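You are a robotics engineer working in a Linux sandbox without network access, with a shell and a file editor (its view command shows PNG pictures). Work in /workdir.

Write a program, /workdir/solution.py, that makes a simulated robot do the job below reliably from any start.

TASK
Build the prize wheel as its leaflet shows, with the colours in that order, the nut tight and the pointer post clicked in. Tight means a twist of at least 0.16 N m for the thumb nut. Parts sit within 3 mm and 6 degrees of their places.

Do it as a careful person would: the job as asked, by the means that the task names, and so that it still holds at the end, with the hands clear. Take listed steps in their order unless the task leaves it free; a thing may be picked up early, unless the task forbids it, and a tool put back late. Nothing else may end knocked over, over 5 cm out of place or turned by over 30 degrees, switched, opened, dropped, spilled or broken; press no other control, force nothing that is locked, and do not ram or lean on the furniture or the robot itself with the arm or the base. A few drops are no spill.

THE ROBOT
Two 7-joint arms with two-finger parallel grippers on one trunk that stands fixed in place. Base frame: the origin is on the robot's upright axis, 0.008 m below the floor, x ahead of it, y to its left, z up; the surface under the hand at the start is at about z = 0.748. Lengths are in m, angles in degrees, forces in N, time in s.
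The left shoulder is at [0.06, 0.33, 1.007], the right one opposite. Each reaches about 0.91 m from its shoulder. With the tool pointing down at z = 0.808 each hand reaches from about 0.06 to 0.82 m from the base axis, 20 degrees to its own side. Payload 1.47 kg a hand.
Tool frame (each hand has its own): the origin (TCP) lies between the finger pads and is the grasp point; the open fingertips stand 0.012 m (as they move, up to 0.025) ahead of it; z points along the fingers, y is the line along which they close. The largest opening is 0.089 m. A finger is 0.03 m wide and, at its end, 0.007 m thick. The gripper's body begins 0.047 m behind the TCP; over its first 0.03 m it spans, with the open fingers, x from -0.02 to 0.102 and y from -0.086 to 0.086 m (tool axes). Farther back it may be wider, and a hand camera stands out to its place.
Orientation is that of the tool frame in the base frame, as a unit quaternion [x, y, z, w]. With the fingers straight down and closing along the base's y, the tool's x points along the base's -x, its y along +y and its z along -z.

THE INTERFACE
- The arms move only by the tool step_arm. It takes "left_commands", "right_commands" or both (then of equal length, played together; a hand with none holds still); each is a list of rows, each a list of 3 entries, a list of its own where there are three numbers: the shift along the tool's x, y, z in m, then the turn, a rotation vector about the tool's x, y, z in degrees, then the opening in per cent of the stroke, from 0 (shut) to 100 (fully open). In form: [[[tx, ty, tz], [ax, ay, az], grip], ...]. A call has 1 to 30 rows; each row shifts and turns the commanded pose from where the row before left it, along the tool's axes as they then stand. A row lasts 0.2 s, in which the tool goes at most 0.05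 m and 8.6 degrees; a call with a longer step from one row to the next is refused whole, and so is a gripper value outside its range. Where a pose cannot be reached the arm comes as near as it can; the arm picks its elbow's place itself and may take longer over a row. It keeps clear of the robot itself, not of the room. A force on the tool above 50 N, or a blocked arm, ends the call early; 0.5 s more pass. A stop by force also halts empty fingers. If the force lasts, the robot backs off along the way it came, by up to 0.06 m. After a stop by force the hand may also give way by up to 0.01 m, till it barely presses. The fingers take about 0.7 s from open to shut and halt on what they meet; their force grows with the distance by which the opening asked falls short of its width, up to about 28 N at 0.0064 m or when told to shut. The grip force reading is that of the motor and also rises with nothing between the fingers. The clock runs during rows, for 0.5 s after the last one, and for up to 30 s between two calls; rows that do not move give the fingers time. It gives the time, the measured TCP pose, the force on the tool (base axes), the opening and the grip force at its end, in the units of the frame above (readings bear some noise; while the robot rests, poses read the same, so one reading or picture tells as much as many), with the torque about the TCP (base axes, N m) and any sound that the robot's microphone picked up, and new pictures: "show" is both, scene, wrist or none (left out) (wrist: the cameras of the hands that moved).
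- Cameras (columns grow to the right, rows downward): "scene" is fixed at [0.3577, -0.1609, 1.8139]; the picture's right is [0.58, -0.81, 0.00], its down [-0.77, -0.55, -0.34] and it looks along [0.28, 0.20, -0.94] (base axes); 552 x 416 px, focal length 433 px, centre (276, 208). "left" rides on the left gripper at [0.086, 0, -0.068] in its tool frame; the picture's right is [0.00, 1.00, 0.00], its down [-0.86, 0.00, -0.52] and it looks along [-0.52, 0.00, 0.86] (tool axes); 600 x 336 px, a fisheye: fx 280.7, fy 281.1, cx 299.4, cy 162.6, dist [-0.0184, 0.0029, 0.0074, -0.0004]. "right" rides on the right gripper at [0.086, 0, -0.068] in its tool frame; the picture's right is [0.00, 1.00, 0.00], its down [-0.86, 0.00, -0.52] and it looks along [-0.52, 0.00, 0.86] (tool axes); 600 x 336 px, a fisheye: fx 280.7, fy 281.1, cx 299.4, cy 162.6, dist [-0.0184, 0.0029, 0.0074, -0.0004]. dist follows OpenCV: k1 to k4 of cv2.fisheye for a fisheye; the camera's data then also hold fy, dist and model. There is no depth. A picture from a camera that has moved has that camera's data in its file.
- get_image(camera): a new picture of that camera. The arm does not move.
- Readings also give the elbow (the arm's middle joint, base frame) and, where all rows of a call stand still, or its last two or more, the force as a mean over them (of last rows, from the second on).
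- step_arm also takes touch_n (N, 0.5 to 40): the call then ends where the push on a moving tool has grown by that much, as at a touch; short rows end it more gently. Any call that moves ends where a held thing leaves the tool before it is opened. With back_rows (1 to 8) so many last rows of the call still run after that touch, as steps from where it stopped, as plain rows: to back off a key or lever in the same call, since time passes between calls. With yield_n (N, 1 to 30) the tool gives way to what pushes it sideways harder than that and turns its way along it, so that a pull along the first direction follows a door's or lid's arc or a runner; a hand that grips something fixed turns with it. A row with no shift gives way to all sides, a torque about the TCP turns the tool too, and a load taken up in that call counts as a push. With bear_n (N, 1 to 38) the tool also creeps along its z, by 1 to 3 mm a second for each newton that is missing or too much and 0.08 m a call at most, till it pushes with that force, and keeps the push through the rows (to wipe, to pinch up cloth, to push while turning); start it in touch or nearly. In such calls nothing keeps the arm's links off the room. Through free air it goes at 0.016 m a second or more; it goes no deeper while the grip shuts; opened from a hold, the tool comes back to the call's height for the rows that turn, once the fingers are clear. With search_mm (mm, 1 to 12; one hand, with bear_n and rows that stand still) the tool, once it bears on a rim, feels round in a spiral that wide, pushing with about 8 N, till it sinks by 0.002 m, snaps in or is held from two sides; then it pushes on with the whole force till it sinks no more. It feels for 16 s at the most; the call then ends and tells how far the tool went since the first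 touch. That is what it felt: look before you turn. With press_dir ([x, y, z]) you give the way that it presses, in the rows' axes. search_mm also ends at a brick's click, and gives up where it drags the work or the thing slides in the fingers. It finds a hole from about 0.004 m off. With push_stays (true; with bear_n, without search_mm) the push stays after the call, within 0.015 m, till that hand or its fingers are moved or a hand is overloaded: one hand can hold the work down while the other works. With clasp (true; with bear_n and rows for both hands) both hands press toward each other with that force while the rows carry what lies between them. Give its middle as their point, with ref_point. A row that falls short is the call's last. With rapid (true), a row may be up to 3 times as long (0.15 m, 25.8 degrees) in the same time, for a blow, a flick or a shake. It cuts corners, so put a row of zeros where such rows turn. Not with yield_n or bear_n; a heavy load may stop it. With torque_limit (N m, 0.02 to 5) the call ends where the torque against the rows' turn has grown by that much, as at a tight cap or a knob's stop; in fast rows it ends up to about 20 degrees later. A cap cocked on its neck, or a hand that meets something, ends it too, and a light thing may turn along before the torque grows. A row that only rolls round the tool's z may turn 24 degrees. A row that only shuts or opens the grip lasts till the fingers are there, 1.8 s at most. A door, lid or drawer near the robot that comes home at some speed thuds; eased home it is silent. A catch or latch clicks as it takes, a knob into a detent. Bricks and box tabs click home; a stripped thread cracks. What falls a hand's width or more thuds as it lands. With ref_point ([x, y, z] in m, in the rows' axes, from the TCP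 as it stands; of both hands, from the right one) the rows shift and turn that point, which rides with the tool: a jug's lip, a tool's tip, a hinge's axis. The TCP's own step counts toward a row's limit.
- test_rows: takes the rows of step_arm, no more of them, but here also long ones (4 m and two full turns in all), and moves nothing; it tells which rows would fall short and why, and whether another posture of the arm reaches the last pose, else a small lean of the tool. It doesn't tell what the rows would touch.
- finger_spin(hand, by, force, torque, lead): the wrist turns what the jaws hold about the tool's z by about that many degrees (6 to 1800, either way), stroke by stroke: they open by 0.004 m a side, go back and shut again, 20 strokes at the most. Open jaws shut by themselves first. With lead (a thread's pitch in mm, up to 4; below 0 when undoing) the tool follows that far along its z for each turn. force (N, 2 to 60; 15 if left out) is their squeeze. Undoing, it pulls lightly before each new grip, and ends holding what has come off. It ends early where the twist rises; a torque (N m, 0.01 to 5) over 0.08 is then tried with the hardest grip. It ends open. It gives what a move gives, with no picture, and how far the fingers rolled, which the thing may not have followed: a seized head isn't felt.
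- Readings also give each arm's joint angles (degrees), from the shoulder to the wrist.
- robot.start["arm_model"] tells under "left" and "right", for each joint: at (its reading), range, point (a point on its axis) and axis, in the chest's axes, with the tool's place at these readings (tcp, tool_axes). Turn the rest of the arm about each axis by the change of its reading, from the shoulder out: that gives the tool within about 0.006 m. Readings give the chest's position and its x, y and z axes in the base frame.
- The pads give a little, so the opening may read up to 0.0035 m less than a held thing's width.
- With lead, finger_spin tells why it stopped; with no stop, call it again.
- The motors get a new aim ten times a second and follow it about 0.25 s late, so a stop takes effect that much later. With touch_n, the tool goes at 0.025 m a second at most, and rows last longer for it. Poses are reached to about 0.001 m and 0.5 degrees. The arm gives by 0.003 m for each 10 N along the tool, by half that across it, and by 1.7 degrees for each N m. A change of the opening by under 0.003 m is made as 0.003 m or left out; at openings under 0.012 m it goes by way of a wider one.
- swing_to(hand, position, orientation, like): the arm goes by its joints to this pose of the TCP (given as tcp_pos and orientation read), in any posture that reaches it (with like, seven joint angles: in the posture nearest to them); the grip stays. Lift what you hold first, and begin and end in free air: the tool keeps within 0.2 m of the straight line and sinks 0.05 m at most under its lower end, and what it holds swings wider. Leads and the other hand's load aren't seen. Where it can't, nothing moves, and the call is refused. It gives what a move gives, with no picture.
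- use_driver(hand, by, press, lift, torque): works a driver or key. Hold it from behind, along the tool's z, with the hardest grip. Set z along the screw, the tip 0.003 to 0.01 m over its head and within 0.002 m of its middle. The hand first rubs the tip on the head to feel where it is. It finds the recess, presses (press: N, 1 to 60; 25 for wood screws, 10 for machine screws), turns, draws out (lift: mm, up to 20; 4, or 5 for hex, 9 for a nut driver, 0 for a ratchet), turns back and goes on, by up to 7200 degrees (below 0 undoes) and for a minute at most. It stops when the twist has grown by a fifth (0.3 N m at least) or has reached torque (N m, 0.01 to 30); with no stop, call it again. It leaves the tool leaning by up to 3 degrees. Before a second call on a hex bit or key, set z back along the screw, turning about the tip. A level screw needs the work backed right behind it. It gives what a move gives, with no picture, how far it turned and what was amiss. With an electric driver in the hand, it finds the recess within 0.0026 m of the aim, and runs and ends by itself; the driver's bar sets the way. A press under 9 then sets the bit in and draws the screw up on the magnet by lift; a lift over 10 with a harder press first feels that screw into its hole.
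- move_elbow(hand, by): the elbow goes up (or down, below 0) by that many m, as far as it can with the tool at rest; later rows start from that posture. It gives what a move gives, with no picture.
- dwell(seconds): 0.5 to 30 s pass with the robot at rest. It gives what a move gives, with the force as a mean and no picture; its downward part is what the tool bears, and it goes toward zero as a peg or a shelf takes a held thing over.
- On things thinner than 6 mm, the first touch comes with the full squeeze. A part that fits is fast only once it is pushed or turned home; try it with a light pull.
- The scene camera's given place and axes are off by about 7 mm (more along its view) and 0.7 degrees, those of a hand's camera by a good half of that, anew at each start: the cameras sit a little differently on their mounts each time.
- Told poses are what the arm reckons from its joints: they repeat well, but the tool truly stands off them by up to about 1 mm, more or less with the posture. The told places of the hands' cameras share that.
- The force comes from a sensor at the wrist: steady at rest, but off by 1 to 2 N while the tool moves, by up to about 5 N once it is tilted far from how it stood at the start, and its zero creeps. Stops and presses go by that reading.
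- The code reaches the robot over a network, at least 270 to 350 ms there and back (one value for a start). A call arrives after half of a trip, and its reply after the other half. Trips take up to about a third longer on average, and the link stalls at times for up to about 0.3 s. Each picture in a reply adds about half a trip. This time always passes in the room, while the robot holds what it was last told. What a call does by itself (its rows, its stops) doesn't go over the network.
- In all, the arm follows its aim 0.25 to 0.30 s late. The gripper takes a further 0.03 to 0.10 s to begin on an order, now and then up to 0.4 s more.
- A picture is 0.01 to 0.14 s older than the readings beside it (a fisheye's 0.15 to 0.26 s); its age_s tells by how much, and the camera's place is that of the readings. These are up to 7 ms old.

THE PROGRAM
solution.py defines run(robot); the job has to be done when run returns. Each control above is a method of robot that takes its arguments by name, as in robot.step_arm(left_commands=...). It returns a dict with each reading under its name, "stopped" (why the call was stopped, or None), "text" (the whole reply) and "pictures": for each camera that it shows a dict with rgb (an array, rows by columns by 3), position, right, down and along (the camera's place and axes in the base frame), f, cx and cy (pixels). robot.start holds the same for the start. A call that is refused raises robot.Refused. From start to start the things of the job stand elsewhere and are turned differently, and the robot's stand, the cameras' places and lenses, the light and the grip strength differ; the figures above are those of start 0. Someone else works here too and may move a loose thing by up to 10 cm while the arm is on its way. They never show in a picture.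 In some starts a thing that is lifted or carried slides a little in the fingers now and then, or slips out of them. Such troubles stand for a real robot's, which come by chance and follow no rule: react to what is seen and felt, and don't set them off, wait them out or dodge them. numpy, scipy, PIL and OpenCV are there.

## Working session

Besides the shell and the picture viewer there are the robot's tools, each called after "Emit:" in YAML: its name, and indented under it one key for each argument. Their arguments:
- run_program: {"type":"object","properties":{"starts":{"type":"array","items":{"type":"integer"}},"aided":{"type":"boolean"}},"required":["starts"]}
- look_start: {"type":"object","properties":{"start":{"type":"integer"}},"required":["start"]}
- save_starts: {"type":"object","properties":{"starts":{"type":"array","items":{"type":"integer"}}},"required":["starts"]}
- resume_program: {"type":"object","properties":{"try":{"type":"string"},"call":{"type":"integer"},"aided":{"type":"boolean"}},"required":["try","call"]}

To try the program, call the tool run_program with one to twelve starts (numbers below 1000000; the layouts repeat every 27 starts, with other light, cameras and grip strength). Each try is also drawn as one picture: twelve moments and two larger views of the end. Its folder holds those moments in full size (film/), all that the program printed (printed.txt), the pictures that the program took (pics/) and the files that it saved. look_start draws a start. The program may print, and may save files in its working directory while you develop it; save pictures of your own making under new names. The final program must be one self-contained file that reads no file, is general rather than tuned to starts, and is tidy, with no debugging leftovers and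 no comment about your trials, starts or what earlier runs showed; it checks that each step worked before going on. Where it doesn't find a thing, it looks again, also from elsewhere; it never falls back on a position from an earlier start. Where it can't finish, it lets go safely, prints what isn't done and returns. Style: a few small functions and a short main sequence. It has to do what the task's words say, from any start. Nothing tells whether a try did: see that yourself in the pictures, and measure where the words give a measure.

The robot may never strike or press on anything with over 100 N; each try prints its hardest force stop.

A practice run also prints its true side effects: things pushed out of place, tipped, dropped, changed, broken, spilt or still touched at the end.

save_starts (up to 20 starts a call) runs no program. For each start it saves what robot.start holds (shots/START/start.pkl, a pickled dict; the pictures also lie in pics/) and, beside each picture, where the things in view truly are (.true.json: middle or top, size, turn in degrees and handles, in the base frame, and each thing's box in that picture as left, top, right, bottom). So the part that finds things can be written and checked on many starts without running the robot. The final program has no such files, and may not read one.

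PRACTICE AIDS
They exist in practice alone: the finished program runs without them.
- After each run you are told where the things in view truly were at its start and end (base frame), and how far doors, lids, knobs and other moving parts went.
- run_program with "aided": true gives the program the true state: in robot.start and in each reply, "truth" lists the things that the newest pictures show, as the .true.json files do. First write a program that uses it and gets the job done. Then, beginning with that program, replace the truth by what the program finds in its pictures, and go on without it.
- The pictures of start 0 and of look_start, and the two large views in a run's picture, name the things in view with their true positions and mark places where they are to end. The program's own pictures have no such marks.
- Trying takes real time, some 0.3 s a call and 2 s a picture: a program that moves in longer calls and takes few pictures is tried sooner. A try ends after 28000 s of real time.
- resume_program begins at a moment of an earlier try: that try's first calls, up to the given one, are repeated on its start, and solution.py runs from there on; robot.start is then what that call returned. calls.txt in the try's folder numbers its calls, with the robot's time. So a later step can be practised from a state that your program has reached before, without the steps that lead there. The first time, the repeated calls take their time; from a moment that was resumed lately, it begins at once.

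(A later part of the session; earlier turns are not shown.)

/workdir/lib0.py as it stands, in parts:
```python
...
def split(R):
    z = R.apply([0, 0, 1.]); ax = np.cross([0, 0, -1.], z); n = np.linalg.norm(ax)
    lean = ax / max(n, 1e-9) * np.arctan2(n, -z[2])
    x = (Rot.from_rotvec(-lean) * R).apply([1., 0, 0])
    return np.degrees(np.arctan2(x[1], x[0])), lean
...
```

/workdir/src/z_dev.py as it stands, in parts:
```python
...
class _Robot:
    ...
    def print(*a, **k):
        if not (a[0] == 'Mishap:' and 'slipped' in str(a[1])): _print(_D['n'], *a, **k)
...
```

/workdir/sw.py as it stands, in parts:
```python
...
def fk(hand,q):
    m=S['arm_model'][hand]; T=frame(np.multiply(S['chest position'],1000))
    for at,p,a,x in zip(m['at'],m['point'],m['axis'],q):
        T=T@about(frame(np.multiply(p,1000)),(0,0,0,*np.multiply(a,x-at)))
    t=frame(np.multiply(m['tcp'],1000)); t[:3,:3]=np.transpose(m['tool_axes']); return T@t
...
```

View /workdir/runs/059_start353626/film.png

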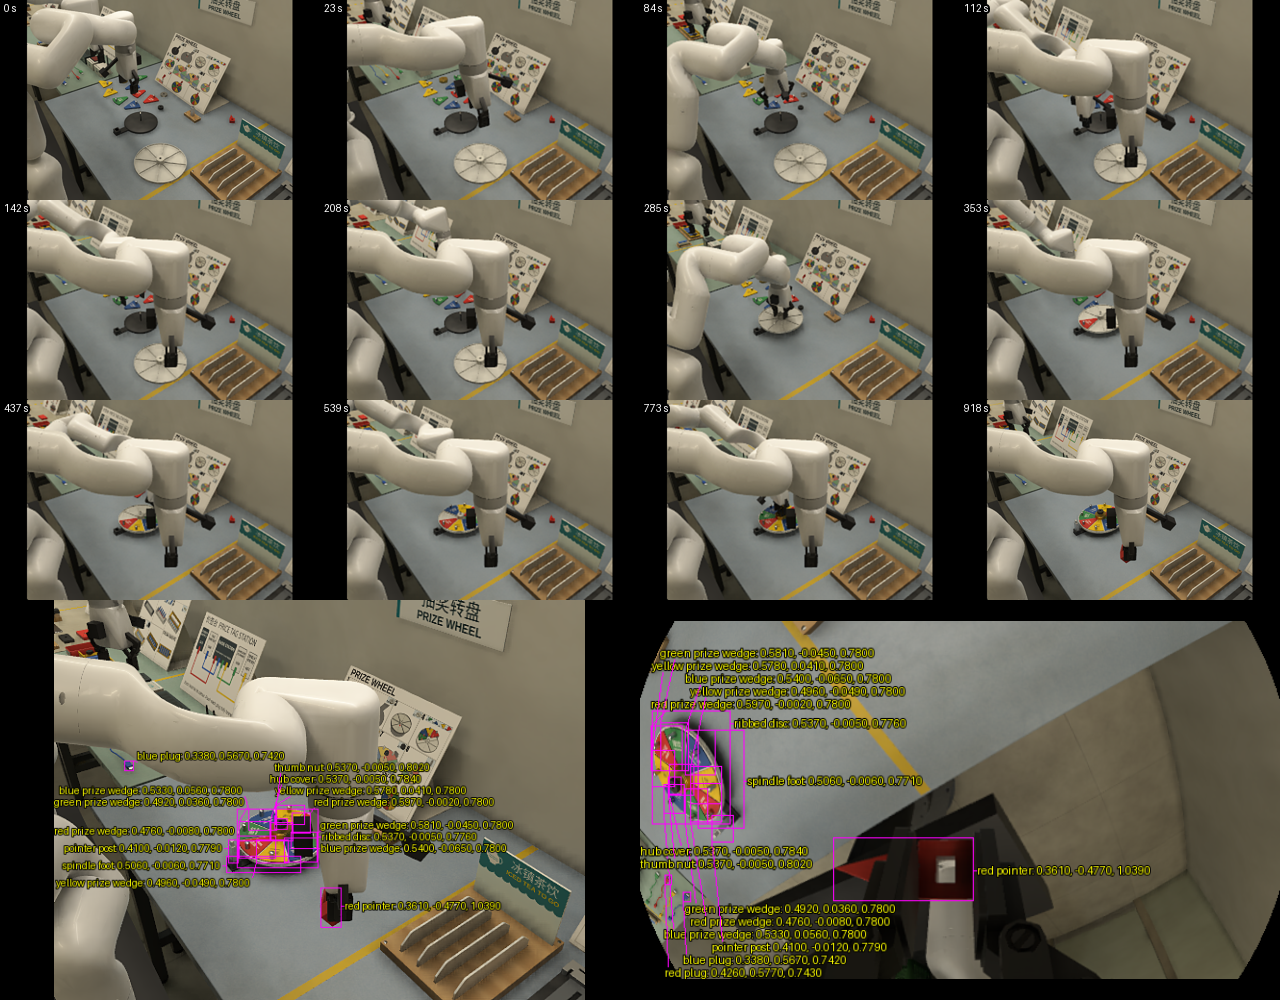

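```bash
cd /workdir && ls runs/059_start353626; tail -n 50 runs/059_start353626/calls.txt | cut -c1-330; echo $((353626 % 27))
```

```text
calls.txt
film
film.png
pics
printed.txt
solution.py
337 827.9 s step_arm
338 830.7 s step_arm
339 832.1 s step_arm
340 833.7 s swing_to
341 835.3 s swing_to
342 836.8 s swing_to
343 838.2 s swing_to
344 842.4 s step_arm
345 843.6 s step_arm
346 844.6 s swing_to
347 845.8 s step_arm
348 847.4 s step_arm
349 849.7 s step_arm
350 856.3 s step_arm
351 859.1 s step_arm
352 860.1 s swing_to
353 861.3 s step_arm
354 862.9 s step_arm
355 864.3 s step_arm
356 865.5 s step_arm
357 867.5 s swing_to
358 869.1 s swing_to
359 870.3 s step_arm
360 873.8 s swing_to
361 875.1 s swing_to
362 876.8 s swing_to
363 878.2 s step_arm
364 882.0 s step_arm
365 884.0 s step_arm
366 885.4 s step_arm
367 887.2 s step_arm
368 889.5 s swing_to
369 891.0 s swing_to
370 892.5 s swing_to
371 893.9 s swing_to
372 895.3 s swing_to
373 896.6 s step_arm
374 897.9 s step_arm
375 899.1 s step_arm
376 900.3 s swing_to
377 902.0 s step_arm
378 903.3 s step_arm
379 904.6 s step_arm
380 905.9 s step_arm
381 907.1 s step_arm
382 908.9 s swing_to
383 913.1 s swing_to
384 914.7 s swing_to
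385 916.3 s swing_to
386 917.8 s swing_to
7
```

```bash
cd /workdir && cat mk.sh && cat src/z_dev.py && cat one.sh && cat t_rel.py && cat lg.sh && ls runs | awk -F'start' '{ if ($2 % 27 == 7) print $0 }'
```

```text
#!/bin/bash
# mk.sh [final | runs/X/state_N.pkl]
cd /workdir; cat src/[a-y]_*.py > solution.py; [ "$1" = final ] || cat src/z_dev.py >> solution.py
python - "$1" <<'P'
import sys,ast,pickle,re
s=open('/workdir/solution.py').read(); a=sys.argv[1]
if a.endswith('.pkl'):
    d=pickle.load(open(a,'rb')); d['n']=int(re.search(r'state_(\d+)',a)[1]); s=s.replace('_RESUME = None','_RESUME = %r'%pickle.dumps(d)); open('/workdir/solution.py','w').write(s)
import os
if os.environ.get('DROP'): s=s.replace('_DROP = {}','_DROP = dict(%s)'%os.environ['DROP']); open('/workdir/solution.py','w').write(s)
ast.parse(s); print(s.count('\n'),'lines')
P


# ================= development only =================
import pickle, time, traceback, os
np.set_printoptions(suppress=True, precision=1, linewidth=220)
_D = dict(n=0, t=0, truth=[], log=None, bench=None, img={}, depth=0)
def LOG(*a):
    if _D['log'] is None: _D['log'] = open('log.txt', 'w')
    __import__('builtins').print(*a, file=_D['log'], flush=True)
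class _Robot:
    def __init__(s, r): s.r = r; s.start = r.start; s.Refused = r.Refused
    def __getattr__(s, name):
        def call(**kw):
            _D['n'] += 1
            hand = kw.get('hand') or ('left' if 'left_commands' in kw else 'right')
            opts = {k: v for k, v in kw.items() if k not in ('hand', 'left_commands', 'right_commands', 'position', 'orientation', 'like', 'press_dir')}
            try: r = getattr(s.r, name)(**kw)
            except s.Refused as e:
                LOG('   #', _D['n'], name, hand, 'REFUSED', e, kw); raise
            _D['pics'] = _D.get('pics', 0) + len(r.get('pictures') or ())
            if r.get('truth'): _D['truth'] = r['truth']
            if 'time_s' not in r: return r
            ex = [l[:150] for l in r['text'].split('\n') if l and not l.startswith(('left_', 'right_', 'chest', 'time_s', 'picture', 'truth')) and 'joints allow' not in l]
            LOG('   #', _D['n'], r['time_s'], name[:5], hand[0], len(kw.get(hand + '_commands', [])) or '', opts or '', np.array(r[hand + '_tcp_pos']) * 1000, 'F', r[hand + '_ft_force'], 'Tz', r[hand + '_wrist_torque'][2], 'w', round(r[hand + '_grip_width'] * 1000, 1),
                np.int32(r[hand + '_joint angles']) if name == 'swing_to' else '', ex or '')
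            if any('heard' in l and 'snap' not in l for l in ex): print('#', _D['n'], [l for l in ex if 'heard' in l])
            return r
        return call
def _true(thing):
    best = None
    for t in _D['truth']:
        n = t['name']
        if not all(w in n for w in thing.name.split()) or (thing.name == 'pointer' and 'post' in n): continue
        c = np.array(t['centre']) * 1000; p = flat(c[0], c[1], t['foot_top_z'][0] * 1000, t['yaw'] + 90)
        p = p @ (flat(-30.3) if 'foot' in n else flat(28.8) if 'wedge' in n else flat(yaw=180) @ flat(-20.3) if n == 'red pointer' else flat())
        if best is None or apart(p, thing.pose) < best[0]: best = apart(p, thing.pose), p, t
    if best is None: return ''
    return f"err {(thing.pose - best[1])[:3, 3]} {wrap(yaw_of(thing.pose) - yaw_of(best[1]), thing.shape.period or .01):.1f} tilt {best[2]['tilt']}"
_view_init = View.__init__
def _vi(self, picture, arm):
    _view_init(self, picture, arm); self.state = dict(mount=arm.mount.copy(), bias=arm.bias.copy(), pose=arm.pose, opening=arm.opening, hand=arm.hand, lens={k: v for k, v in picture.items() if k != 'rgb'})
View.__init__ = _vi
_fit = fit
def fit(views, things, spread, others=(), pivot=None, **kw):
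    if len(views) == 1 and _D['bench']:
        b = _D['bench']; _D.setdefault('fits', []).append(dict(n=_D['n'], pic=_D['pics'], arm=views[0].state, things=[b.things.index(t) for t in things], poses=[t.pose for t in b.things],
                                                               spread=spread, others=[b.things.index(t) for t in others], pivot=pivot, truth=_D['truth'], top=b.top))
    p0 = things[0].pose; pv = p0 if pivot is None else pivot
    q = _fit(views, things, spread, others, pivot, **kw)
    if 'quiet' in _D:
        _D['quiet'].append((round(float(q), 2), [things[0].upright, *things[0].upright.fallen].index(things[0].shape), round(p0[2, 3] - _D['bench'].top))); return q
    LOG('  fit', things[0].name, len(things), round(q, 2), *between(pv, things[0].pose @ inv(p0) @ pv), 'at', things[0].pose[:3, 3], round(yaw_of(things[0].pose), 1), _true(things[0]) if len(views) == 1 else '', views[0].mount.round(2).tolist() if kw else '')
    if len(views) == 1:
        v = views[0]; key = _D['n']
        if key not in _D['img']:
            img = ((v.lens['rgb'][..., ::-1] / 255.) ** .75 * 255).astype(np.uint8); img[v.clear == 0] = img[v.clear == 0] * (1, .7, .7)
            _D['img'] = {key: cv2.resize(img, None, fx=2, fy=2, interpolation=cv2.INTER_CUBIC)}; col = (255, 0, 255)
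        else: col = (255, 255, 0)
        img = _D['img'][key]
        for u in (v.project(visible_edges(v, things, others)[0]) + .5) * 2 - .5: cv2.circle(img, (int(round(u[0])), int(round(u[1]))), 1, col, -1)
        cv2.imwrite(f'fit_{key:03d}.jpg', img[::-1, ::-1][:, 200:1000])
    return q
_find = find
def find(b, thing, plan, *a, **kw):
    views = plan.views
    if not kw.get('dropped'): return _find(b, thing, plan, *a)
    _D.setdefault('fits', []).append(dict(seek=1, n=_D['n'], pic=_D['pics'], arm=views[-1].state, views=[v.state for v in views], things=[b.things.index(thing)], poses=[t.pose for t in b.things],
        truth=_D['truth'], top=b.top, axes=b.axes, hw=b.half_width, tones=[a.table_tone for a in b.arms], built=[b.things.index(t) for t in b.built]))
    _D['quiet'] = []; r = _find(b, thing, plan, *a, **kw); q = _D.pop('quiet')
    LOG('  FIND', thing.name, r, 'shape', [thing.upright, *thing.upright.fallen].index(thing.shape), *([] if thing.pose is None else [thing.pose[:3, 3] - (0, 0, b.top), round(yaw_of(thing.pose)), 'lean', round(np.degrees(np.arccos(min(thing.pose[2, 2], 1)))), _true(thing)]), sorted(q)[::-1][:4])
    ims = []
    for v in views[-2:] if thing.pose is not None else []:
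        img = cv2.resize(((v.lens['rgb'][..., ::-1] / 255.) ** .75 * 255).astype(np.uint8), None, fx=2, fy=2, interpolation=cv2.INTER_CUBIC)
        for u in (v.project(visible_edges(v, [thing], b.others())[0]) + .5) * 2 - .5: cv2.circle(img, (int(round(u[0])), int(round(u[1]))), 1, (255, 0, 255), -1)
        ims.append(cv2.getRectSubPix(img, (300, 300), tuple(map(float, np.clip(2 * v.project(thing.pose[:3, 3]), 150, (1050, 520)))))[::-1, ::-1])
    if ims: cv2.imwrite(f"seek_{_D['n']:03d}.jpg", np.hstack(ims))
    return r
_best_place = Plan.best_place
def _bp(self, shape, colour, *a):
    r = _best_place(self, shape, colour, *a); 'quiet' in _D or LOG('  place', colour, round(shape.radius), round(float(r[0]), 2), r[1][:3, 3], round(yaw_of(r[1]))); return r
Plan.best_place = _bp
def _wrap(name):
    f = globals()[name]
    def g(*a, **k):
        what = ' '.join(x.name if isinstance(x, Thing) else x.hand for x in a if isinstance(x, (Thing, Arm)))
        t = time.process_time(); LOG('>', name, what)
        if isinstance(a[0], Bench): _D['bench'] = a[0]
        if name == 'assemble': _save(a[0])
        try: r = f(*a, **k)
        except Trouble as e:
            if not getattr(e, 'said', 0): e.said = 1; LOG('! TROUBLE', name, what, e); _DROP or print('#', _D['n'], end=' ')
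            raise
        if name == 'read_leaflet': _D['colours'] = r
        if isinstance(r, Grasp): LOG('<', name, what, round(r.cost, 1), r.arm and (r.arm.hand, round(bearing_of(r.tool[:, 1]) + 90), round(bearing_of((-r.tool[2, 2], r.tool[2, 0])))), 'cpu', round(time.process_time() - t, 1))
        elif isinstance(r, (bool, np.bool_, float, str)) or name == 'read_leaflet': LOG('<', name, what, r)
        return r
    globals()[name] = g
def _save(b):
    pickle.dump(dict(colours=_D.get('colours'), top=b.top, axes=b.axes, hw=b.half_width, clutter=np.int16(b.clutter.data[b.beyond(level(b.clutter.data, 0)) < 160]), poses=[t.pose for t in b.things], built=[b.things.index(t) for t in b.built],
                     arms=[(a.mount, a.bias, a.table_tone) for a in b.arms]), open(f"state_{_D['n']:03d}.pkl", 'wb'))
for _n in 'survey feel_table calibrate read_leaflet assemble fetch best_grasp locate seek take_hold set_down bring slide_on lay_in screw_on click_in check_seat let_go review true_up lead_by_peg turn_wheel lift relay_grasp drag_clear'.split(): _wrap(_n)
_DROP = {}
if _DROP:
    _print = print
    def print(*a, **k):
        if not (a[0] == 'Mishap:' and 'slipped' in str(a[1])): _print(_D['n'], *a, **k)
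    _rng = np.random.default_rng(int(time.time() * 1000) % 2 ** 31); _swing = Arm.swing; _left = {}
    def _dropswing(self, pose):
        t = self.load; far = apart(self.aim, pose)
        if t and _left.setdefault(t, _DROP.get(t.name.split()[-1], 0)) > 0 and (_rng.random() < .35 or apart(pose, _D['bench'].foot.pose) < (135 if t.name[:2] == 'po' else 100)):
            if _DROP.get('high'): pose = raised(pose, _DROP['high']); self.line(raised(self.aim, _DROP['high']))
            if _DROP.get('flip') and t.upright in (WEDGE, POINTER, NUT):
                pose = raised(self.aim, _D['bench'].top + 62 - t.pose[2, 3]); self.line(pose); a = _rng.uniform(-50, 50) + self.azimuth(pose[:3, 3])
                pose = about(flat(*pose[:3, 3], a), (0, 0, 0, 0, -_rng.uniform(40, 55) + bearing_of((-pose[2, 2], pose[2, 0])), 0)) @ pose; self.line(pose)
            _left[t] -= 1; shift, turn = between(self.aim, pose); n = int(max(norm(shift) / 24, norm(turn) / 7, 2)) + 1; k = int(_rng.integers(0, n)); w = self.opening
            ps = [self.aim @ frame(shift * s, turn * s) for s in np.linspace(0, 1, n + 1)]; ps += [ps[-1]] * 2
            rows = [[(a / 1000).tolist(), b.tolist(), (w + 12) / .888 if i >= k else 0] for i, (a, b) in enumerate(between(p, q) for p, q in zip(ps, ps[1:]))]
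            self.load = None; self.call(self.robot.step_arm, pose, **{self.hand + '_commands': rows}); t.pose = pose @ self.hold
            self.jaws(FULL_OPENING); self.line(stand_off(self.aim, 50)); v = self.view(); cv2.imwrite(f"drop_{_D['n']:03d}.jpg", v.lens['rgb'][..., ::-1])
            LOG('DROP', t.name, k, n, 'h', round(t.pose[2, 3] - _D['bench'].top), _true(t)); self.line(pose); self.load = t; self.jaws(0)
        _swing(self, pose)
    Arm.swing = _dropswing
    if _DROP.get('skip'):
        _asm = assemble; _seek = seek
        def seek(b, t):
            _left[t.name] = _left.get(t.name, 0) + 1
            if _left[t.name] > 7: raise KeyError(t.name)
            _seek(b, t)
        def assemble(b, t, *a, **k):
            _left[t.name] = 0
            try: _asm(b, t, *a, **k)
            except (Trouble, KeyError) as e: print('SKIP', t.name); LOG('SKIP', t.name); let_go(b)
_RESUME = None
if _RESUME:
    _S = pickle.loads(_RESUME); _todo = _S['built'][1:]; _assemble = assemble
    def survey(b, *_):
        b.top, b.axes, b.half_width = _S['top'], _S['axes'], _S['hw']; b.clutter = KDTree(_S['clutter']) if 'clutter' in _S else None
        for t, p in zip(b.things, _S['poses']): t.pose = p
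        for a, v in zip(b.arms, _S['arms']): a.mount, a.bias, a.table_tone = v
        _D['n'] = _S['n']
    def read_leaflet(b): return _S.get('colours') or ['red', 'yellow', 'blue', 'green'] * 2
    def assemble(b, *a, **k):
        if _todo: b.built.append(b.things[_todo.pop(0)])
        else: _assemble(b, *a, **k)
_run = run
def run(robot):
    try: _run(_Robot(robot))
    except Exception: LOG(traceback.format_exc()); print(traceback.format_exc()[-700:])
    pickle.dump(_D.get('fits'), open('fits.pkl', 'wb'))
    print('calls', _D['n'], 'cpu', round(time.process_time()))
#!/bin/bash
# one.sh state.pkl 'code using b'
cd /workdir; ./mk.sh $1; cat >> solution.py <<P
def build(b):
    survey(b); b.built = [b.things[i] for i in _S['built']]
    near = lambda x, y: min((w for w in b.wedges if w not in b.built), key=lambda w: apart(w.pose, flat(x, y)))
    $2
P
from sw import *
import types
def load(p):
    s=pickle.load(open(p,'rb')); b=Bench(types.SimpleNamespace(start=S))
    b.top,b.axes,b.half_width=s['top'],s['axes'],s['hw']; b.clutter=KDTree(s['clutter'])
    for t,q in zip(b.things,s['poses']): t.pose=q
    b.built=[b.things[i] for i in s['built']]; return b
if __name__=='__main__':
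    b=load('runs/041_start2724/state_346.pkl'); arm=b.arms[0]
    for yaw in range(-30,100,15):
        p=tool_pose(460,20,771,yaw,50); j,w,sp=arm.posture(p)
        print(yaw,np.array(j),w,round(sp),'side %.2f strain %.1f crowd %.1f'%(arm.sideways(p),strain(arm,p),crowding(b,arm,p,36,b.pointer)))
#!/bin/bash
# lg.sh run from [to]
L=$(ls -d /workdir/runs/$1/ | tail -1)log.txt
sed -n "/$2/,/${3:-ZZZZ}/p" $L | grep -v "^   #.* swing [lr] .*\] *$\|^> \|  place" | sed 's/; the commanded pose.*//; s/; the comm.*//; s/the force on the tool changed by as much as was asked/TOUCH/; s/ (\(left\|right\) hand)//; s/the \(left\|right\) tool went since the first touch/went/; s/ step_//; s/stopped in //; s/^   //' | tr -d "'{}\"" | tr -s ' ' | cut -c1-${W:-190}
011_start7
019_start7
023_start7
024_start7
040_start2707
048_start486007
054_start542977
059_start353626
```

```bash
cd /workdir && ./mk.sh && grep -c REFUSED runs/*/log.txt | grep -v ':0' ; grep -h "fit foot" runs/054_start542977/log.txt | tail -1
```

```text
1501 lines
runs/019_start4/log.txt:3
runs/021_start22/log.txt:1
  fit foot 5 0.63 [ 0. -0.  0.] [0.  0.  0.1] at [536.4  -5.3 734.7] -176.7  
```

Emit:
run_program:
  starts: [353626]

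```text
start 353626: the program ran to its end; ended at 976 s after 407 calls; force stops 0; side effects: pw pointer is still touched; picture: runs/060_start353626/film.png
truly, at the start (base frame, m): spindle foot middle [0.506, -0.007, 0.771], turned 93.0 degrees; thrust bearing middle [0.761, 0.139, 0.741], turned 72.0 degrees; ribbed disc middle [0.478, -0.268, 0.75], turned 26.0 degrees; red prize wedge middle [0.656, 0.23, 0.749], turned 94.0 degrees; yellow prize wedge middle [0.513, 0.318, 0.749], turned -63.0 degrees; blue prize wedge middle [0.562, 0.14, 0.749], turned -91.0 degrees; green prize wedge middle [0.75, 0.377, 0.749], turned 80.0 degrees; red prize wedge middle [0.67, 0.137, 0.749], turned -83.0 degrees; yellow prize wedge middle [0.534, 0.434, 0.749], turned -159.0 degrees; blue prize wedge middle [0.652, 0.31, 0.749], turned -86.0 degrees; green prize wedge middle [0.543, 0.223, 0.749], turned 94.0 degrees; hub cover middle [0.643, 0.399, 0.745], turned 70.0 degrees; red pointer middle [0.92, -0.217, 0.744], turned 140.0 degrees; thumb nut middle [0.677, 0.04, 0.744], turned 122.0 degrees; pointer post middle [0.768, -0.103, 0.775], turned -86.0 degrees; red plug middle [0.426, 0.577, 0.743], turned -176.0 degrees
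truly, at the end (base frame, m): spindle foot middle [0.506, -0.006, 0.771], turned 93.0 degrees; ribbed disc middle [0.536, -0.004, 0.776], turned 49.0 degrees; red prize wedge middle [0.597, 0.0, 0.78], turned -86.0 degrees; yellow prize wedge middle [0.496, -0.05, 0.78], turned 138.0 degrees; blue prize wedge middle [0.541, -0.065, 0.78], turned -176.0 degrees; green prize wedge middle [0.491, 0.035, 0.78], turned 49.0 degrees; red prize wedge middle [0.476, -0.008, 0.78], turned 93.0 degrees; yellow prize wedge middle [0.577, 0.042, 0.78], turned -41.0 degrees; blue prize wedge middle [0.533, 0.057, 0.78], turned 3.0 degrees; green prize wedge middle [0.582, -0.044, 0.78], turned -131.0 degrees; hub cover middle [0.537, -0.004, 0.784], turned 45.0 degrees; red pointer middle [0.361, -0.476, 1.038], turned 155.0 degrees; thumb nut middle [0.537, -0.005, 0.802], turned -115.0 degrees; pointer post middle [0.41, -0.012, 0.779], turned -87.0 degrees; blue plug middle [0.338, 0.567, 0.742], turned -176.0 degrees; red plug middle [0.426, 0.577, 0.743], turned -176.0 degrees
# 385 Mishap: the right arm refused: it found no way there; nothing moved
# 387 Mishap: the right arm refused: it found no way there; nothing moved
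# 389 Mishap: the right arm refused: it found no way there; nothing moved
# 392 Mishap: the right arm refused: it found no way there; nothing moved
# 394 Mishap: the right arm refused: it found no way there; nothing moved
# 396 Mishap: the right arm refused: it found no way there; nothing moved
# 398 Mishap: the right arm refused: it found no way there; nothing moved
# 398 Not done: the pointer could not be put in place. Still loose: pointer.
# 400 Not done: the right arm refused: it found no way there; nothing moved. Still loose: pointer.
# 402 Not done: the right arm refused: it found no way there; nothing moved. Still loose: pointer.
calls 407 cpu 77
```

```bash
cd /workdir && ls runs/060_start353626/*.pkl; sed -n '/assemble pointer/,$p' runs/060_start353626/log.txt | grep -v "  place" | cut -c1-420 | tr -s ' ' | head -75
```

```text
runs/060_start353626/fits.pkl
runs/060_start353626/state_079.pkl
runs/060_start353626/state_103.pkl
runs/060_start353626/state_127.pkl
runs/060_start353626/state_151.pkl
runs/060_start353626/state_172.pkl
runs/060_start353626/state_190.pkl
runs/060_start353626/state_209.pkl
runs/060_start353626/state_227.pkl
runs/060_start353626/state_244.pkl
runs/060_start353626/state_261.pkl
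runs/060_start353626/state_280.pkl
runs/060_start353626/state_299.pkl
runs/060_start353626/state_343.pkl
runs/060_start353626/state_371.pkl
> assemble pointer foot
> fetch pointer foot
> best_grasp pointer
< best_grasp pointer 98.7 ('right', -72, 50) cpu 0.1
> relay_grasp pointer
> best_grasp pointer
< best_grasp pointer 85.9 ('right', -72, 50) cpu 0.2
< relay_grasp pointer 85.9 ('right', -72, 50) cpu 0.2
> locate pointer
 # 372 931.0 swing r [ 700.3 -122.1 891.6] F [0.1, 0.5, -0.6] Tz -0.08 w 88.6 [ 32 27 -15 109 -11 9 25] 
 # 373 932.5 swing r [ 791.2 -171.5 869.4] F [0.5, 0.9, -0.6] Tz -0.13 w 88.6 [ 33 44 -25 91 -16 8 44] 
 # 374 934.1 swing r [ 881.7 -220.9 846.3] F [1.0, 0.8, -0.6] Tz -0.16 w 88.6 [ 28 66 -32 60 -14 19 59] 
 # 375 935.5 step_ r 2 {'show': 'wrist'} [ 881.8 -220.7 846.5] F [0.9, 1.1, -0.6] Tz -0.18 w 72.4 
 fit pointer 1 0.8 [-0.3 -0. 0. ] [0. 0. 1.7] at [ 905.8 -232.3 736.5] 49.7 
< locate pointer True
> take_hold pointer
 # 376 939.2 step_ r 12 {'touch_n': 6} [ 897.2 -228.8 795. ] F [0.7, 1.1, -0.7] Tz -0.18 w 35.7 
 # 377 941.2 step_ r 6 {'touch_n': 5} [ 897.3 -229.8 771.5] F [0.6, 1.2, -0.6] Tz -0.18 w 35.7 
 # 378 942.7 step_ r 1 [ 897.4 -229.3 771.8] F [0.9, 1.0, 1.1] Tz -0.18 w 22.4 
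> lift right
 # 379 944.5 step_ r 5 {'touch_n': 7} [ 897.1 -229.1 788.8] F [0.9, 1.1, -0.8] Tz -0.19 w 22.4 
> set_down right
 # 380 946.8 swing r [ 806.8 -229. 801.5] F [0.9, 1.2, -0.6] Tz -0.19 w 22.4 [ 41 60 -42 88 -16 2 68] 
 # 381 948.4 swing r [ 717.8 -167.3 816.6] F [0.8, 1.1, -1.0] Tz -0.17 w 22.4 [ 64 55 -51 110 8 -4 50] 
 # 382 949.9 swing r [ 628.1 -105. 884.1] F [0.8, 0.9, -1.1] Tz -0.16 w 22.4 [ 90 45 -65 126 9 0 49] 
 # 383 951.4 swing r [538.6 -43.8 886.7] F [0.7, 1.2, -1.2] Tz -0.18 w 22.4 [113 46 -74 135 12 2 53] 
 # 384 952.8 swing r [450.6 17.4 889.6] F [0.7, 1.0, -0.9] Tz -0.16 w 22.4 [133 50 -80 139 15 9 58] 
 # 385 swing_to right REFUSED it found no way there; nothing moved {'hand': 'right', 'like': [115.3322014468815, 37.02903643941231, -45.0, 137.97477505431115, 8.595505617977535, 12.744804392877038, 71.23607530811489], 'position': [0.3610539247695343, 0.07955822986863666, 0.8617999999999999], 'orientation': [0.9062166672555392, -0.00043588382496318156, 0.4228123569653132, -0.0009342328355868292]}
! TROUBLE set_down right the right arm refused: it found no way there; nothing moved
> let_go 
> lift right
 # 386 954.0 step_ r 1 {'touch_n': 7} [449.6 17.9 890.6] F [0.6, 0.9, -1.0] Tz -0.14 w 22.4 
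> set_down right
 # 387 swing_to right REFUSED it found no way there; nothing moved {'hand': 'right', 'like': [108.93556793324898, 39.72987945276977, -45.0, 138.07624971283602, 8.518057285180568, 7.687353560434149, 69.92208801702837], 'position': [0.40532324051519514, 0.049074419591457516, 0.8462], 'orientation': [0.9053887637114745, -0.03569158681252016, 0.4228257691648679, 0.014685574757217866]}
! TROUBLE set_down right the right arm refused: it found no way there; nothing moved
> let_go 
> lift right
 # 388 955.3 step_ r 1 {'touch_n': 7} [449.8 18.1 891.5] F [0.7, 1.0, -1.0] Tz -0.15 w 22.4 
> set_down right
 # 389 swing_to right REFUSED it found no way there; nothing moved {'hand': 'right', 'like': [108.88896836437911, 39.614350053222125, -45.0, 138.09275581708343, 8.440993788819872, 7.777247854583788, 69.88756876725898], 'position': [0.40542324051519507, 0.049174419591457505, 0.84665], 'orientation': [0.9053887637114745, -0.035691586812520215, 0.4228257691648679, 0.014685574757217894]}
! TROUBLE set_down right the right arm refused: it found no way there; nothing moved
> let_go 
> lift right
 # 390 956.6 step_ r 1 {'touch_n': 7} [450.7 17.5 892.4] F [0.7, 0.9, -1.1] Tz -0.15 w 22.4 
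> set_down right
 # 391 957.8 swing r [405.7 48.4 847.4] F [0.9, 0.9, -1.0] Tz -0.15 w 22.4 [137 57 -74 137 20 11 63] 
 # 392 swing_to right REFUSED it found no way there; nothing moved {'hand': 'right', 'like': [116.9803143446392, 49.94444825029997, -45.0, 134.03269529396192, 12.631578947368428, 11.799074305634337, 73.89569984545358], 'position': [0.3610464810303902, 0.08024883918291502, 0.8018], 'orientation': [0.9055261166181463, -0.0353735795319704, 0.4225340264405222, 0.015367449154449602]}
! TROUBLE set_down right the right arm refused: it found no way there; nothing moved
> let_go 
> lift right
 # 393 959.5 step_ r 3 {'touch_n': 7} [406.2 48.9 856.5] F [0.5, 0.9, -1.0] Tz -0.16 w 22.4 
> set_down right
 # 394 swing_to right REFUSED it found no way there; nothing moved {'hand': 'right', 'like': [116.62819210413711, 49.966247890182046, -45.0, 134.00018684479483, 12.126816380449144, 11.488906618030988, 73.70728638853913], 'position': [0.3610464810303902, 0.08024883918291502, 0.8018], 'orientation': [0.9055261166181463, -0.0353735795319704, 0.4225340264405222, 0.015367449154449602]}
! TROUBLE set_down right the right arm refused: it found no way there; nothing moved
> let_go 
> lift right
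 # 395 960.7 step_ r 1 {'touch_n': 7} [406.3 48.9 857.6] F [0.7, 0.9, -1.2] Tz -0.16 w 22.4 
> set_down right
 # 396 swing_to right REFUSED it found no way there; nothing moved {'hand': 'right', 'like': [116.64034790483146, 49.97848227021585, -45.0, 134.00454429710388, 12.051451187335099, 11.443269719363894, 73.72509209448664], 'position': [0.3610464810303902, 0.08024883918291502, 0.8018], 'orientation': [0.9055261166181463, -0.0353735795319704, 0.4225340264405222, 0.015367449154449602]}
! TROUBLE set_down right the right arm refused: it found no way there; nothing moved
> let_go 
> lift right
 # 397 962.0 step_ r 1 {'touch_n': 7} [406.3 48.9 858.7] F [0.5, 0.8, -1.1] Tz -0.14 w 22.4 
> set_down right
 # 398 swing_to right REFUSED it found no way there; nothing moved {'hand': 'right', 'like': [116.59046605972856, 50.02144579409256, -45.0, 134.0047382173063, 12.019736842105269, 11.386470072077996, 73.69125555292682], 'position': [0.3610464810303902, 0.08024883918291502, 0.8018], 'orientation': [0.9055261166181463, -0.0353735795319704, 0.4225340264405222, 0.015367449154449602]}
! TROUBLE set_down right the right arm refused: it found no way there; nothing moved
! TROUBLE assemble pointer foot the pointer could not be put in place
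> let_go 
> lift right
 # 399 963.3 step_ r 1 {'touch_n': 7} [406.4 48.8 859.7] F [0.6, 0.7, -1.3] Tz -0.13 w 22.4 
> set_down right
 # 400 swing_to right REFUSED it found no way there; nothing moved {'hand': 'right', 'like': [116.55124415105865, 49.99809584276153, -45.0, 133.99899105850918, 11.988188976377959, 11.353409973633878, 73.72370476733785], 'position': [0.3610464810303902, 0.08024883918291502, 0.8018], 'orientation': [0.9055261166181463, -0.0353735795319704, 0.4225340264405222, 0.015367449154449602]}
! TROUBLE set_down right the right arm refused: it found no way there; nothing moved
> let_go 
> lift right
```

```bash
cd /workdir && cat sw.py | head -40; grep -h -B1 REFUSED runs/019_start4/log.txt runs/021_start22/log.txt | cut -c1-400 | tr -s ' '; cat ed.py; echo; grep -h "^< relay_grasp" runs/05[4-9]*/log.txt | cut -d' ' -f3-9 | sort | awk '{print}' | head -70
```

```text
import pickle,glob,re,sys,numpy as np
exec(''.join(open(f).read() for f in sorted(glob.glob('src/[a-y]_*.py'))))
np.set_printoptions(suppress=True,precision=1,linewidth=200)
S=pickle.load(open(sorted(glob.glob('shots/*/start.pkl'))[0],'rb'))
def fk(hand,q):
    m=S['arm_model'][hand]; T=frame(np.multiply(S['chest position'],1000))
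    for at,p,a,x in zip(m['at'],m['point'],m['axis'],q):
        T=T@about(frame(np.multiply(p,1000)),(0,0,0,*np.multiply(a,x-at)))
    t=frame(np.multiply(m['tcp'],1000)); t[:3,:3]=np.transpose(m['tool_axes']); return T@t
if __name__=='__main__':

    pts=np.array([(0,0,25),(104,0,-47),(0,86,-47),(0,-86,-47)])
    out=[]
    for f in sorted(glob.glob('runs/'+sys.argv[1]+'*/log.txt')):
        last={}
        for l in open(f):
            m=re.match(r'\s+# (\d+) \S+ (\w+) ([lr]) (.*)',l)
            if not m: continue
            h={'l':'left','r':'right'}[m[3]]
            if m[2]!='swing':
                if 'show' not in l: last.pop(h,None)
                continue
            b=re.findall(r'\[([^\]]*)\]',l); q=np.array(b[2].split(),float)
            if h in last and abs(q-last[h]).max()>3:
                A,B=fk(h,last[h]),fk(h,q); s,t=between(A,B)
                d=np.array([apply(fk(h,last[h]+(q-last[h])*u),pts)-apply(A@frame(s*u,t*u),pts) for u in (.25,.5,.75)])
                out.append((-d[...,2].min(),norm(d,axis=2).max(),f[5:-8],m[1],last[h].astype(int),q.astype(int),B[:3,3]))
            last[h]=q
    out.sort(key=lambda o:-o[0]); print(len(out),np.percentile([o[0] for o in out],[50,90,99]),np.percentile([o[1] for o in out],[50,90,99]))
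    for o in out[:8]: print('%.0f %.0f'%o[:2],*o[2:])
 # 367 922.6 swing l [ 301.3 -271.5 895.9] F [0.0, 0.9, -1.2] Tz -0.06 w 88.8 [ 68 24 0 105 -3 27 6] 
 # 368 swing_to left REFUSED it found no way there; nothing moved {'hand': 'left', 'position': [0.2069429423954232, -0.4264843354820322, 0.8520624370033192], 'orientation': [0.7488536903596449, -0.639581473174212, 0.13204311021350787, 0.1127754700818809], 'like': [78.76845069583779, 55.237234452919026, 0.0, 59.31843910471079, 0.0, 45.45829274558021, -2.3746061612160547]}
--
> locate nut
 # 371 swing_to left REFUSED it found no way there; nothing moved {'hand': 'left', 'position': [0.2069429423954232, -0.4264843354820322, 0.8520624370033192], 'orientation': [0.7488536903596449, -0.639581473174212, 0.13204311021350787, 0.1127754700818809], 'like': [78.76845069583779, 55.237234452919026, 0.0, 59.31843910471079, 0.0, 45.45829274558021, -2.3746061612160547]}
--
> locate nut
 # 372 swing_to left REFUSED it found no way there; nothing moved {'hand': 'left', 'position': [0.2069429423954232, -0.4264843354820322, 0.8520624370033192], 'orientation': [0.7488536903596449, -0.639581473174212, 0.13204311021350787, 0.1127754700818809], 'like': [78.76845069583779, 55.237234452919026, 0.0, 59.31843910471079, 0.0, 45.45829274558021, -2.3746061612160547]}
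--
> locate pointer
 # 413 swing_to right REFUSED it found no way there; nothing moved {'hand': 'right', 'position': [0.46525, 0.003701670514300348, 0.8335740078082574], 'orientation': [0.8812379186104581, -0.36502069756588956, 0.2774403024010415, 0.11491953600340424], 'like': [54.875840165764274, 25.0376925373468, 0.0, 113.95397836393715, 0.0, 47.8441772256582, 98.120946971714]}
def sub(p,a,b,n=1):
    p='/workdir/src/'+p if '/' not in p else p
    s=open(p).read(); assert s.count(a)>=1,(p,a); assert n==0 or s.count(a)==n,(p,a,s.count(a)); open(p,'w').write(s.replace(a,b))
def fn(p,name,new,indent=''):
    import re
    p='/workdir/src/'+p; s=open(p).read(); a=s.index(indent+'def '+name+'('); 
    m=re.search(r'\n\n\n' if not indent else r'\n\n(?=    def |\n)|\n\Z',s[a:]); b=a+m.start() if m else len(s)-1
    open(p,'w').write(s[:a]+new.strip('\n')+s[b:])

bearing 3.4 ('left', -45, 0) cpu 0.3
bearing 70.2 ('right', 0, 30) cpu 0.1
blue wedge 10.0 ('left', 180, 10) cpu
blue wedge 10.6 ('left', 195, 20) cpu
blue wedge 29.3 ('left', -60, 40) cpu
cover 35.9 ('left', -15, 50) cpu 0.1
cover 36.3 ('left', -15, 50) cpu 0.1
green wedge 10.5 ('left', 150, -10) cpu
green wedge 10.5 ('left', 150, -10) cpu
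green wedge 11.7 ('left', 60, 10) cpu
green wedge 12.2 ('left', 165, -10) cpu
green wedge 13.5 ('left', 120, -10) cpu
green wedge 14.6 ('left', 135, 30) cpu
green wedge 16.9 ('left', -15, 20) cpu
green wedge 2.4 ('left', 150, 0) cpu
green wedge 2.5 ('left', 105, 0) cpu
green wedge 2.6 ('left', 105, 0) cpu
green wedge 2.8 ('left', 165, 0) cpu
green wedge 2.9 ('left', 105, 0) cpu
green wedge 2.9 ('left', 105, 0) cpu
green wedge 3.2 ('left', 225, 0) cpu
green wedge 3.4 ('left', 225, 0) cpu
green wedge 4.3 ('left', 270, 0) cpu
green wedge 4.3 ('left', 270, 0) cpu
green wedge 54.4 ('left', 105, -10) cpu
nut 10.1 ('left', -15, 20) cpu 0.1
nut 11.1 ('left', -15, 20) cpu 0.1
nut 14.3 ('left', 0, 30) cpu 0.1
nut 14.3 ('left', 0, 30) cpu 0.1
nut 14.5 ('left', 0, 30) cpu 0.1
nut 14.8 ('left', 0, 10) cpu 0.2
nut 16.3 ('left', -15, 30) cpu 0.1
nut 16.9 ('left', 15, 30) cpu 0.1
nut 2.3 ('left', -30, 0) cpu 0.2
nut 22.3 ('left', -15, 40) cpu 0.1
nut 22.3 ('left', -15, 40) cpu 0.1
nut 45.0 ('left', -45, 50) cpu 0.2
nut 5.1 ('right', 45, 10) cpu 0.2
nut 6.2 ('left', -15, 10) cpu 0.1
nut 6.2 ('left', -30, 10) cpu 0.1
nut 6.5 ('left', -30, 10) cpu 0.1
pointer 10.5 ('right', 0, 0) cpu 0.4
pointer 119.2 ('right', 108, 50) cpu 0.3
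pointer 12.5 ('right', 180, 0) cpu 0.0
pointer 180.2 ('right', 246, 50) cpu 0.2
pointer 2.2 ('right', 0, 0) cpu 0.4
pointer 204.0 ('right', 246, 50) cpu 0.2
pointer 25.0 ('right', 270, 20) cpu 0.2
pointer 25.0 ('right', 270, 20) cpu 0.2
pointer 33.0 ('right', 90, 10) cpu 0.2
pointer 46.6 ('right', 90, 40) cpu 0.2
pointer 67.8 ('right', 180, -30) cpu 0.0
pointer 7.1 ('right', 0, 10) cpu 0.3
pointer 70.6 ('right', 78, 40) cpu 0.2
pointer 76.5 ('right', 78, 50) cpu 0.2
pointer 86.1 ('right', -72, 50) cpu 0.2
pointer 94.4 ('right', 225, 40) cpu 0.3
pointer 95.4 ('right', 225, 40) cpu 0.2
post 134.2 ('left', 180, 20) cpu 0.0
post 81.9 ('left', 180, 10) cpu 0.0
post 91.8 ('left', 180, 20) cpu 0.0
red wedge 18.8 ('right', 150, 20) cpu
red wedge 24.2 ('left', 75, 40) cpu
red wedge 39.9 ('left', 75, 50) cpu
yellow wedge 55.6 ('left', 150, -10) cpu
yellow wedge 7.2 ('left', 240, 10) cpu
yellow wedge 7.3 ('left', 255, 10) cpu
```

```bash
cd /workdir && cat > t_trunk.py <<'E'
from sw import *
out=[]
for f in sorted(glob.glob('runs/0[45]*/log.txt')+glob.glob('runs/06*/log.txt')):
    best=None; ctx=''; el=None
    for l in open(f):
        if l.startswith('> '): ctx=(ctx.split('|')[0] if 'assemble' not in l else l[11:].strip())+'|'+l[2:].strip()
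        m=re.match(r'\s+# (\d+) \S+ swing ([lr]) (.*)',l)
        if not m: continue
        h={'l':'left','r':'right'}[m[2]]
        b=re.findall(r'\[([^\]]*)\]',l); q=np.array(b[2].split(),float); p=np.array(b[0].split(),float)
        if el is None or abs(q[2])>el[0]: el=(abs(q[2]),m[1],ctx,q.astype(int))
        if p[0]>560: continue
        T=fk(h,q); fl=T[:3,3]-247*T[:3,2]; d=np.hypot(fl[0],max(abs(fl[1])-100,0))
        if best is None or d<best[0]: best=(d,f[5:-8],m[1],ctx,fl.astype(int),q.astype(int))
    if best: out.append(best+(el,))
out.sort(key=lambda o:o[0])
for o in out[:22]: print('%.0f'%o[0],*o[1:-1])
print()
out.sort(key=lambda o:-o[-1][0])
for o in out[:22]: print(o[1],*o[-1])
E
python t_trunk.py
```

```text
214 060_start353626 391 pointer foot|set_down right [ 213   67 1006] [137  57 -74 137  20  11  63]
221 054_start542977 515 pointer foot|set_down right [221 -98 948] [ 59  31  -3 154   9 -64   3]
256 053_start2705 432 post foot|set_down right [ 252 -145  986] [  5  27  42 159   9 -62 -20]
260 058_start694843 192 green wedge disc|seek green wedge [ 259  -65 1169] [ 49 -20   3 150  -3  27  10]
261 040_start2712 352 pointer foot|set_down right [260  -4 967] [120  51 -61 143  29 -10  47]
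269 040_start2722 334 pointer foot|set_down right [268   3 952] [116  53 -56 139  39 -10  39]
270 054_start453732 364 pointer foot|set_down right [ 270   25 1027] [127  50 -72 138  29   1  43]
270 057_start324113 164 yellow wedge disc|seek yellow wedge [ 267  136 1160] [ 40 -30   2 159  -3  29  10]
271 043_start2724 363 pointer foot|set_down right [271  23 961] [118  55 -59 136  37  -6  41]
279 041_start2724 362 pointer foot|set_down right [279  82 989] [104  33 -53 125 -51  28 121]
292 057_start674510 256 red wedge disc|bring disc [ 292   42 1082] [ 34  -1  16 148  -5  12   8]
293 040_start2718 352 pointer foot|set_down right [ 292   25 1066] [100  14 -54 132 -58  20 101]
294 046_start2725 612 post foot|locate post [292 129 971] [ 49  27  -8 151   5 -58   4]
299 054_start666750 279 cover disc|set_down left [299  37 964] [ 82  35 -28 139  36 -33  10]
300 040_start2707 380 pointer foot|locate pointer [ 293  162 1077] [ 69  23  -7 108 -24  57 122]
300 057_start369333 252 red wedge disc|set_down left [299  50 968] [ 80  33 -27 141  36 -34   8]
300 058_start33762 359 cover disc|set_down left [ 300   37 1030] [ 93  25 -38 139  48 -25  -4]
301 047_start2702 248 blue wedge disc|set_down left [ 300   50 1003] [ 94  26 -40 144  40 -17   3]
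302 047_start2700 212 red wedge disc|set_down left [301  47 963] [ 78  34 -25 140  36 -35   9]
304 054_start310016 231 yellow wedge disc|seek yellow wedge [ 289  191 1174] [ 28 -36   2 160  -3  35  10]
320 054_start918435 272 green wedge disc|set_down left [ 320  -33 1032] [ 77  19 -31 130 -43  17  88]
321 041_start1028 270 blue wedge disc|set_down left [321 -71 993] [ 88  28 -39 124 -40  35 117]

060_start353626 99.0 403 pointer foot|set_down right [154  43 -99 152  19  19  50]
053_start2705 83.0 431 post foot|set_down right [-36  39  83 155  27 -31 -63]
058_start191857 77.0 354 pointer foot|set_down right [-51  53  77 136 -12  13 -66]
057_start219883 76.0 379 pointer foot|set_down right [-51  54  76 136 -14  13 -66]
054_start453732 72.0 364 pointer foot|set_down right [127  50 -72 138  29   1  43]
043_start2724 70.0 362 pointer foot|set_down right [126  52 -70 138  35   1  38]
040_start2722 68.0 333 pointer foot|set_down right [126  54 -68 138  57   0  20]
046_start2725 68.0 854 pointer foot|set_down right [-36  39  68 148   9 -24 -54]
041_start2724 67.0 360 pointer foot|set_down right [100  46 -67 137  52  -4  14]
058_start694843 63.0 1 |survey [ 68 -19 -63 113 -17  76 -99]
040_start2712 61.0 352 pointer foot|set_down right [120  51 -61 143  29 -10  47]
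040_start2718 59.0 353 pointer foot|set_down right [102  30 -59 133 -51   6 103]
057_start369333 59.0 1 |survey [  64  -15  -59  114  -14   74 -100]
054_start542977 57.0 411 pointer foot|set_down right [ 75  51 -57 117   7  -3  51]
056_start237508 55.0 323 post foot|locate post [ 71  55 -55 108   2 -13  50]
047_start2708 52.0 4 |survey [ 68 -19 -52 120 -12  73 -97]
040_start2707 50.0 371 pointer foot|set_down right [ 62  56 -50  99 -22  18  91]
054_start630017 50.0 4 |survey [ 59  -8 -50 111  -1  73 -79]
054_start666750 49.0 365 pointer foot|set_down right [ 59  57 -49 107  -7  -7  62]
057_start162247 49.0 1 |survey [ 55 -18 -49 118 -14  74 -97]
047_start2703 47.0 4 |survey [ 64 -26 -47 119 -14  78 -67]
058_start776682 47.0 1 |survey [ 58 -36 -47 126 -26  80 -88]
```

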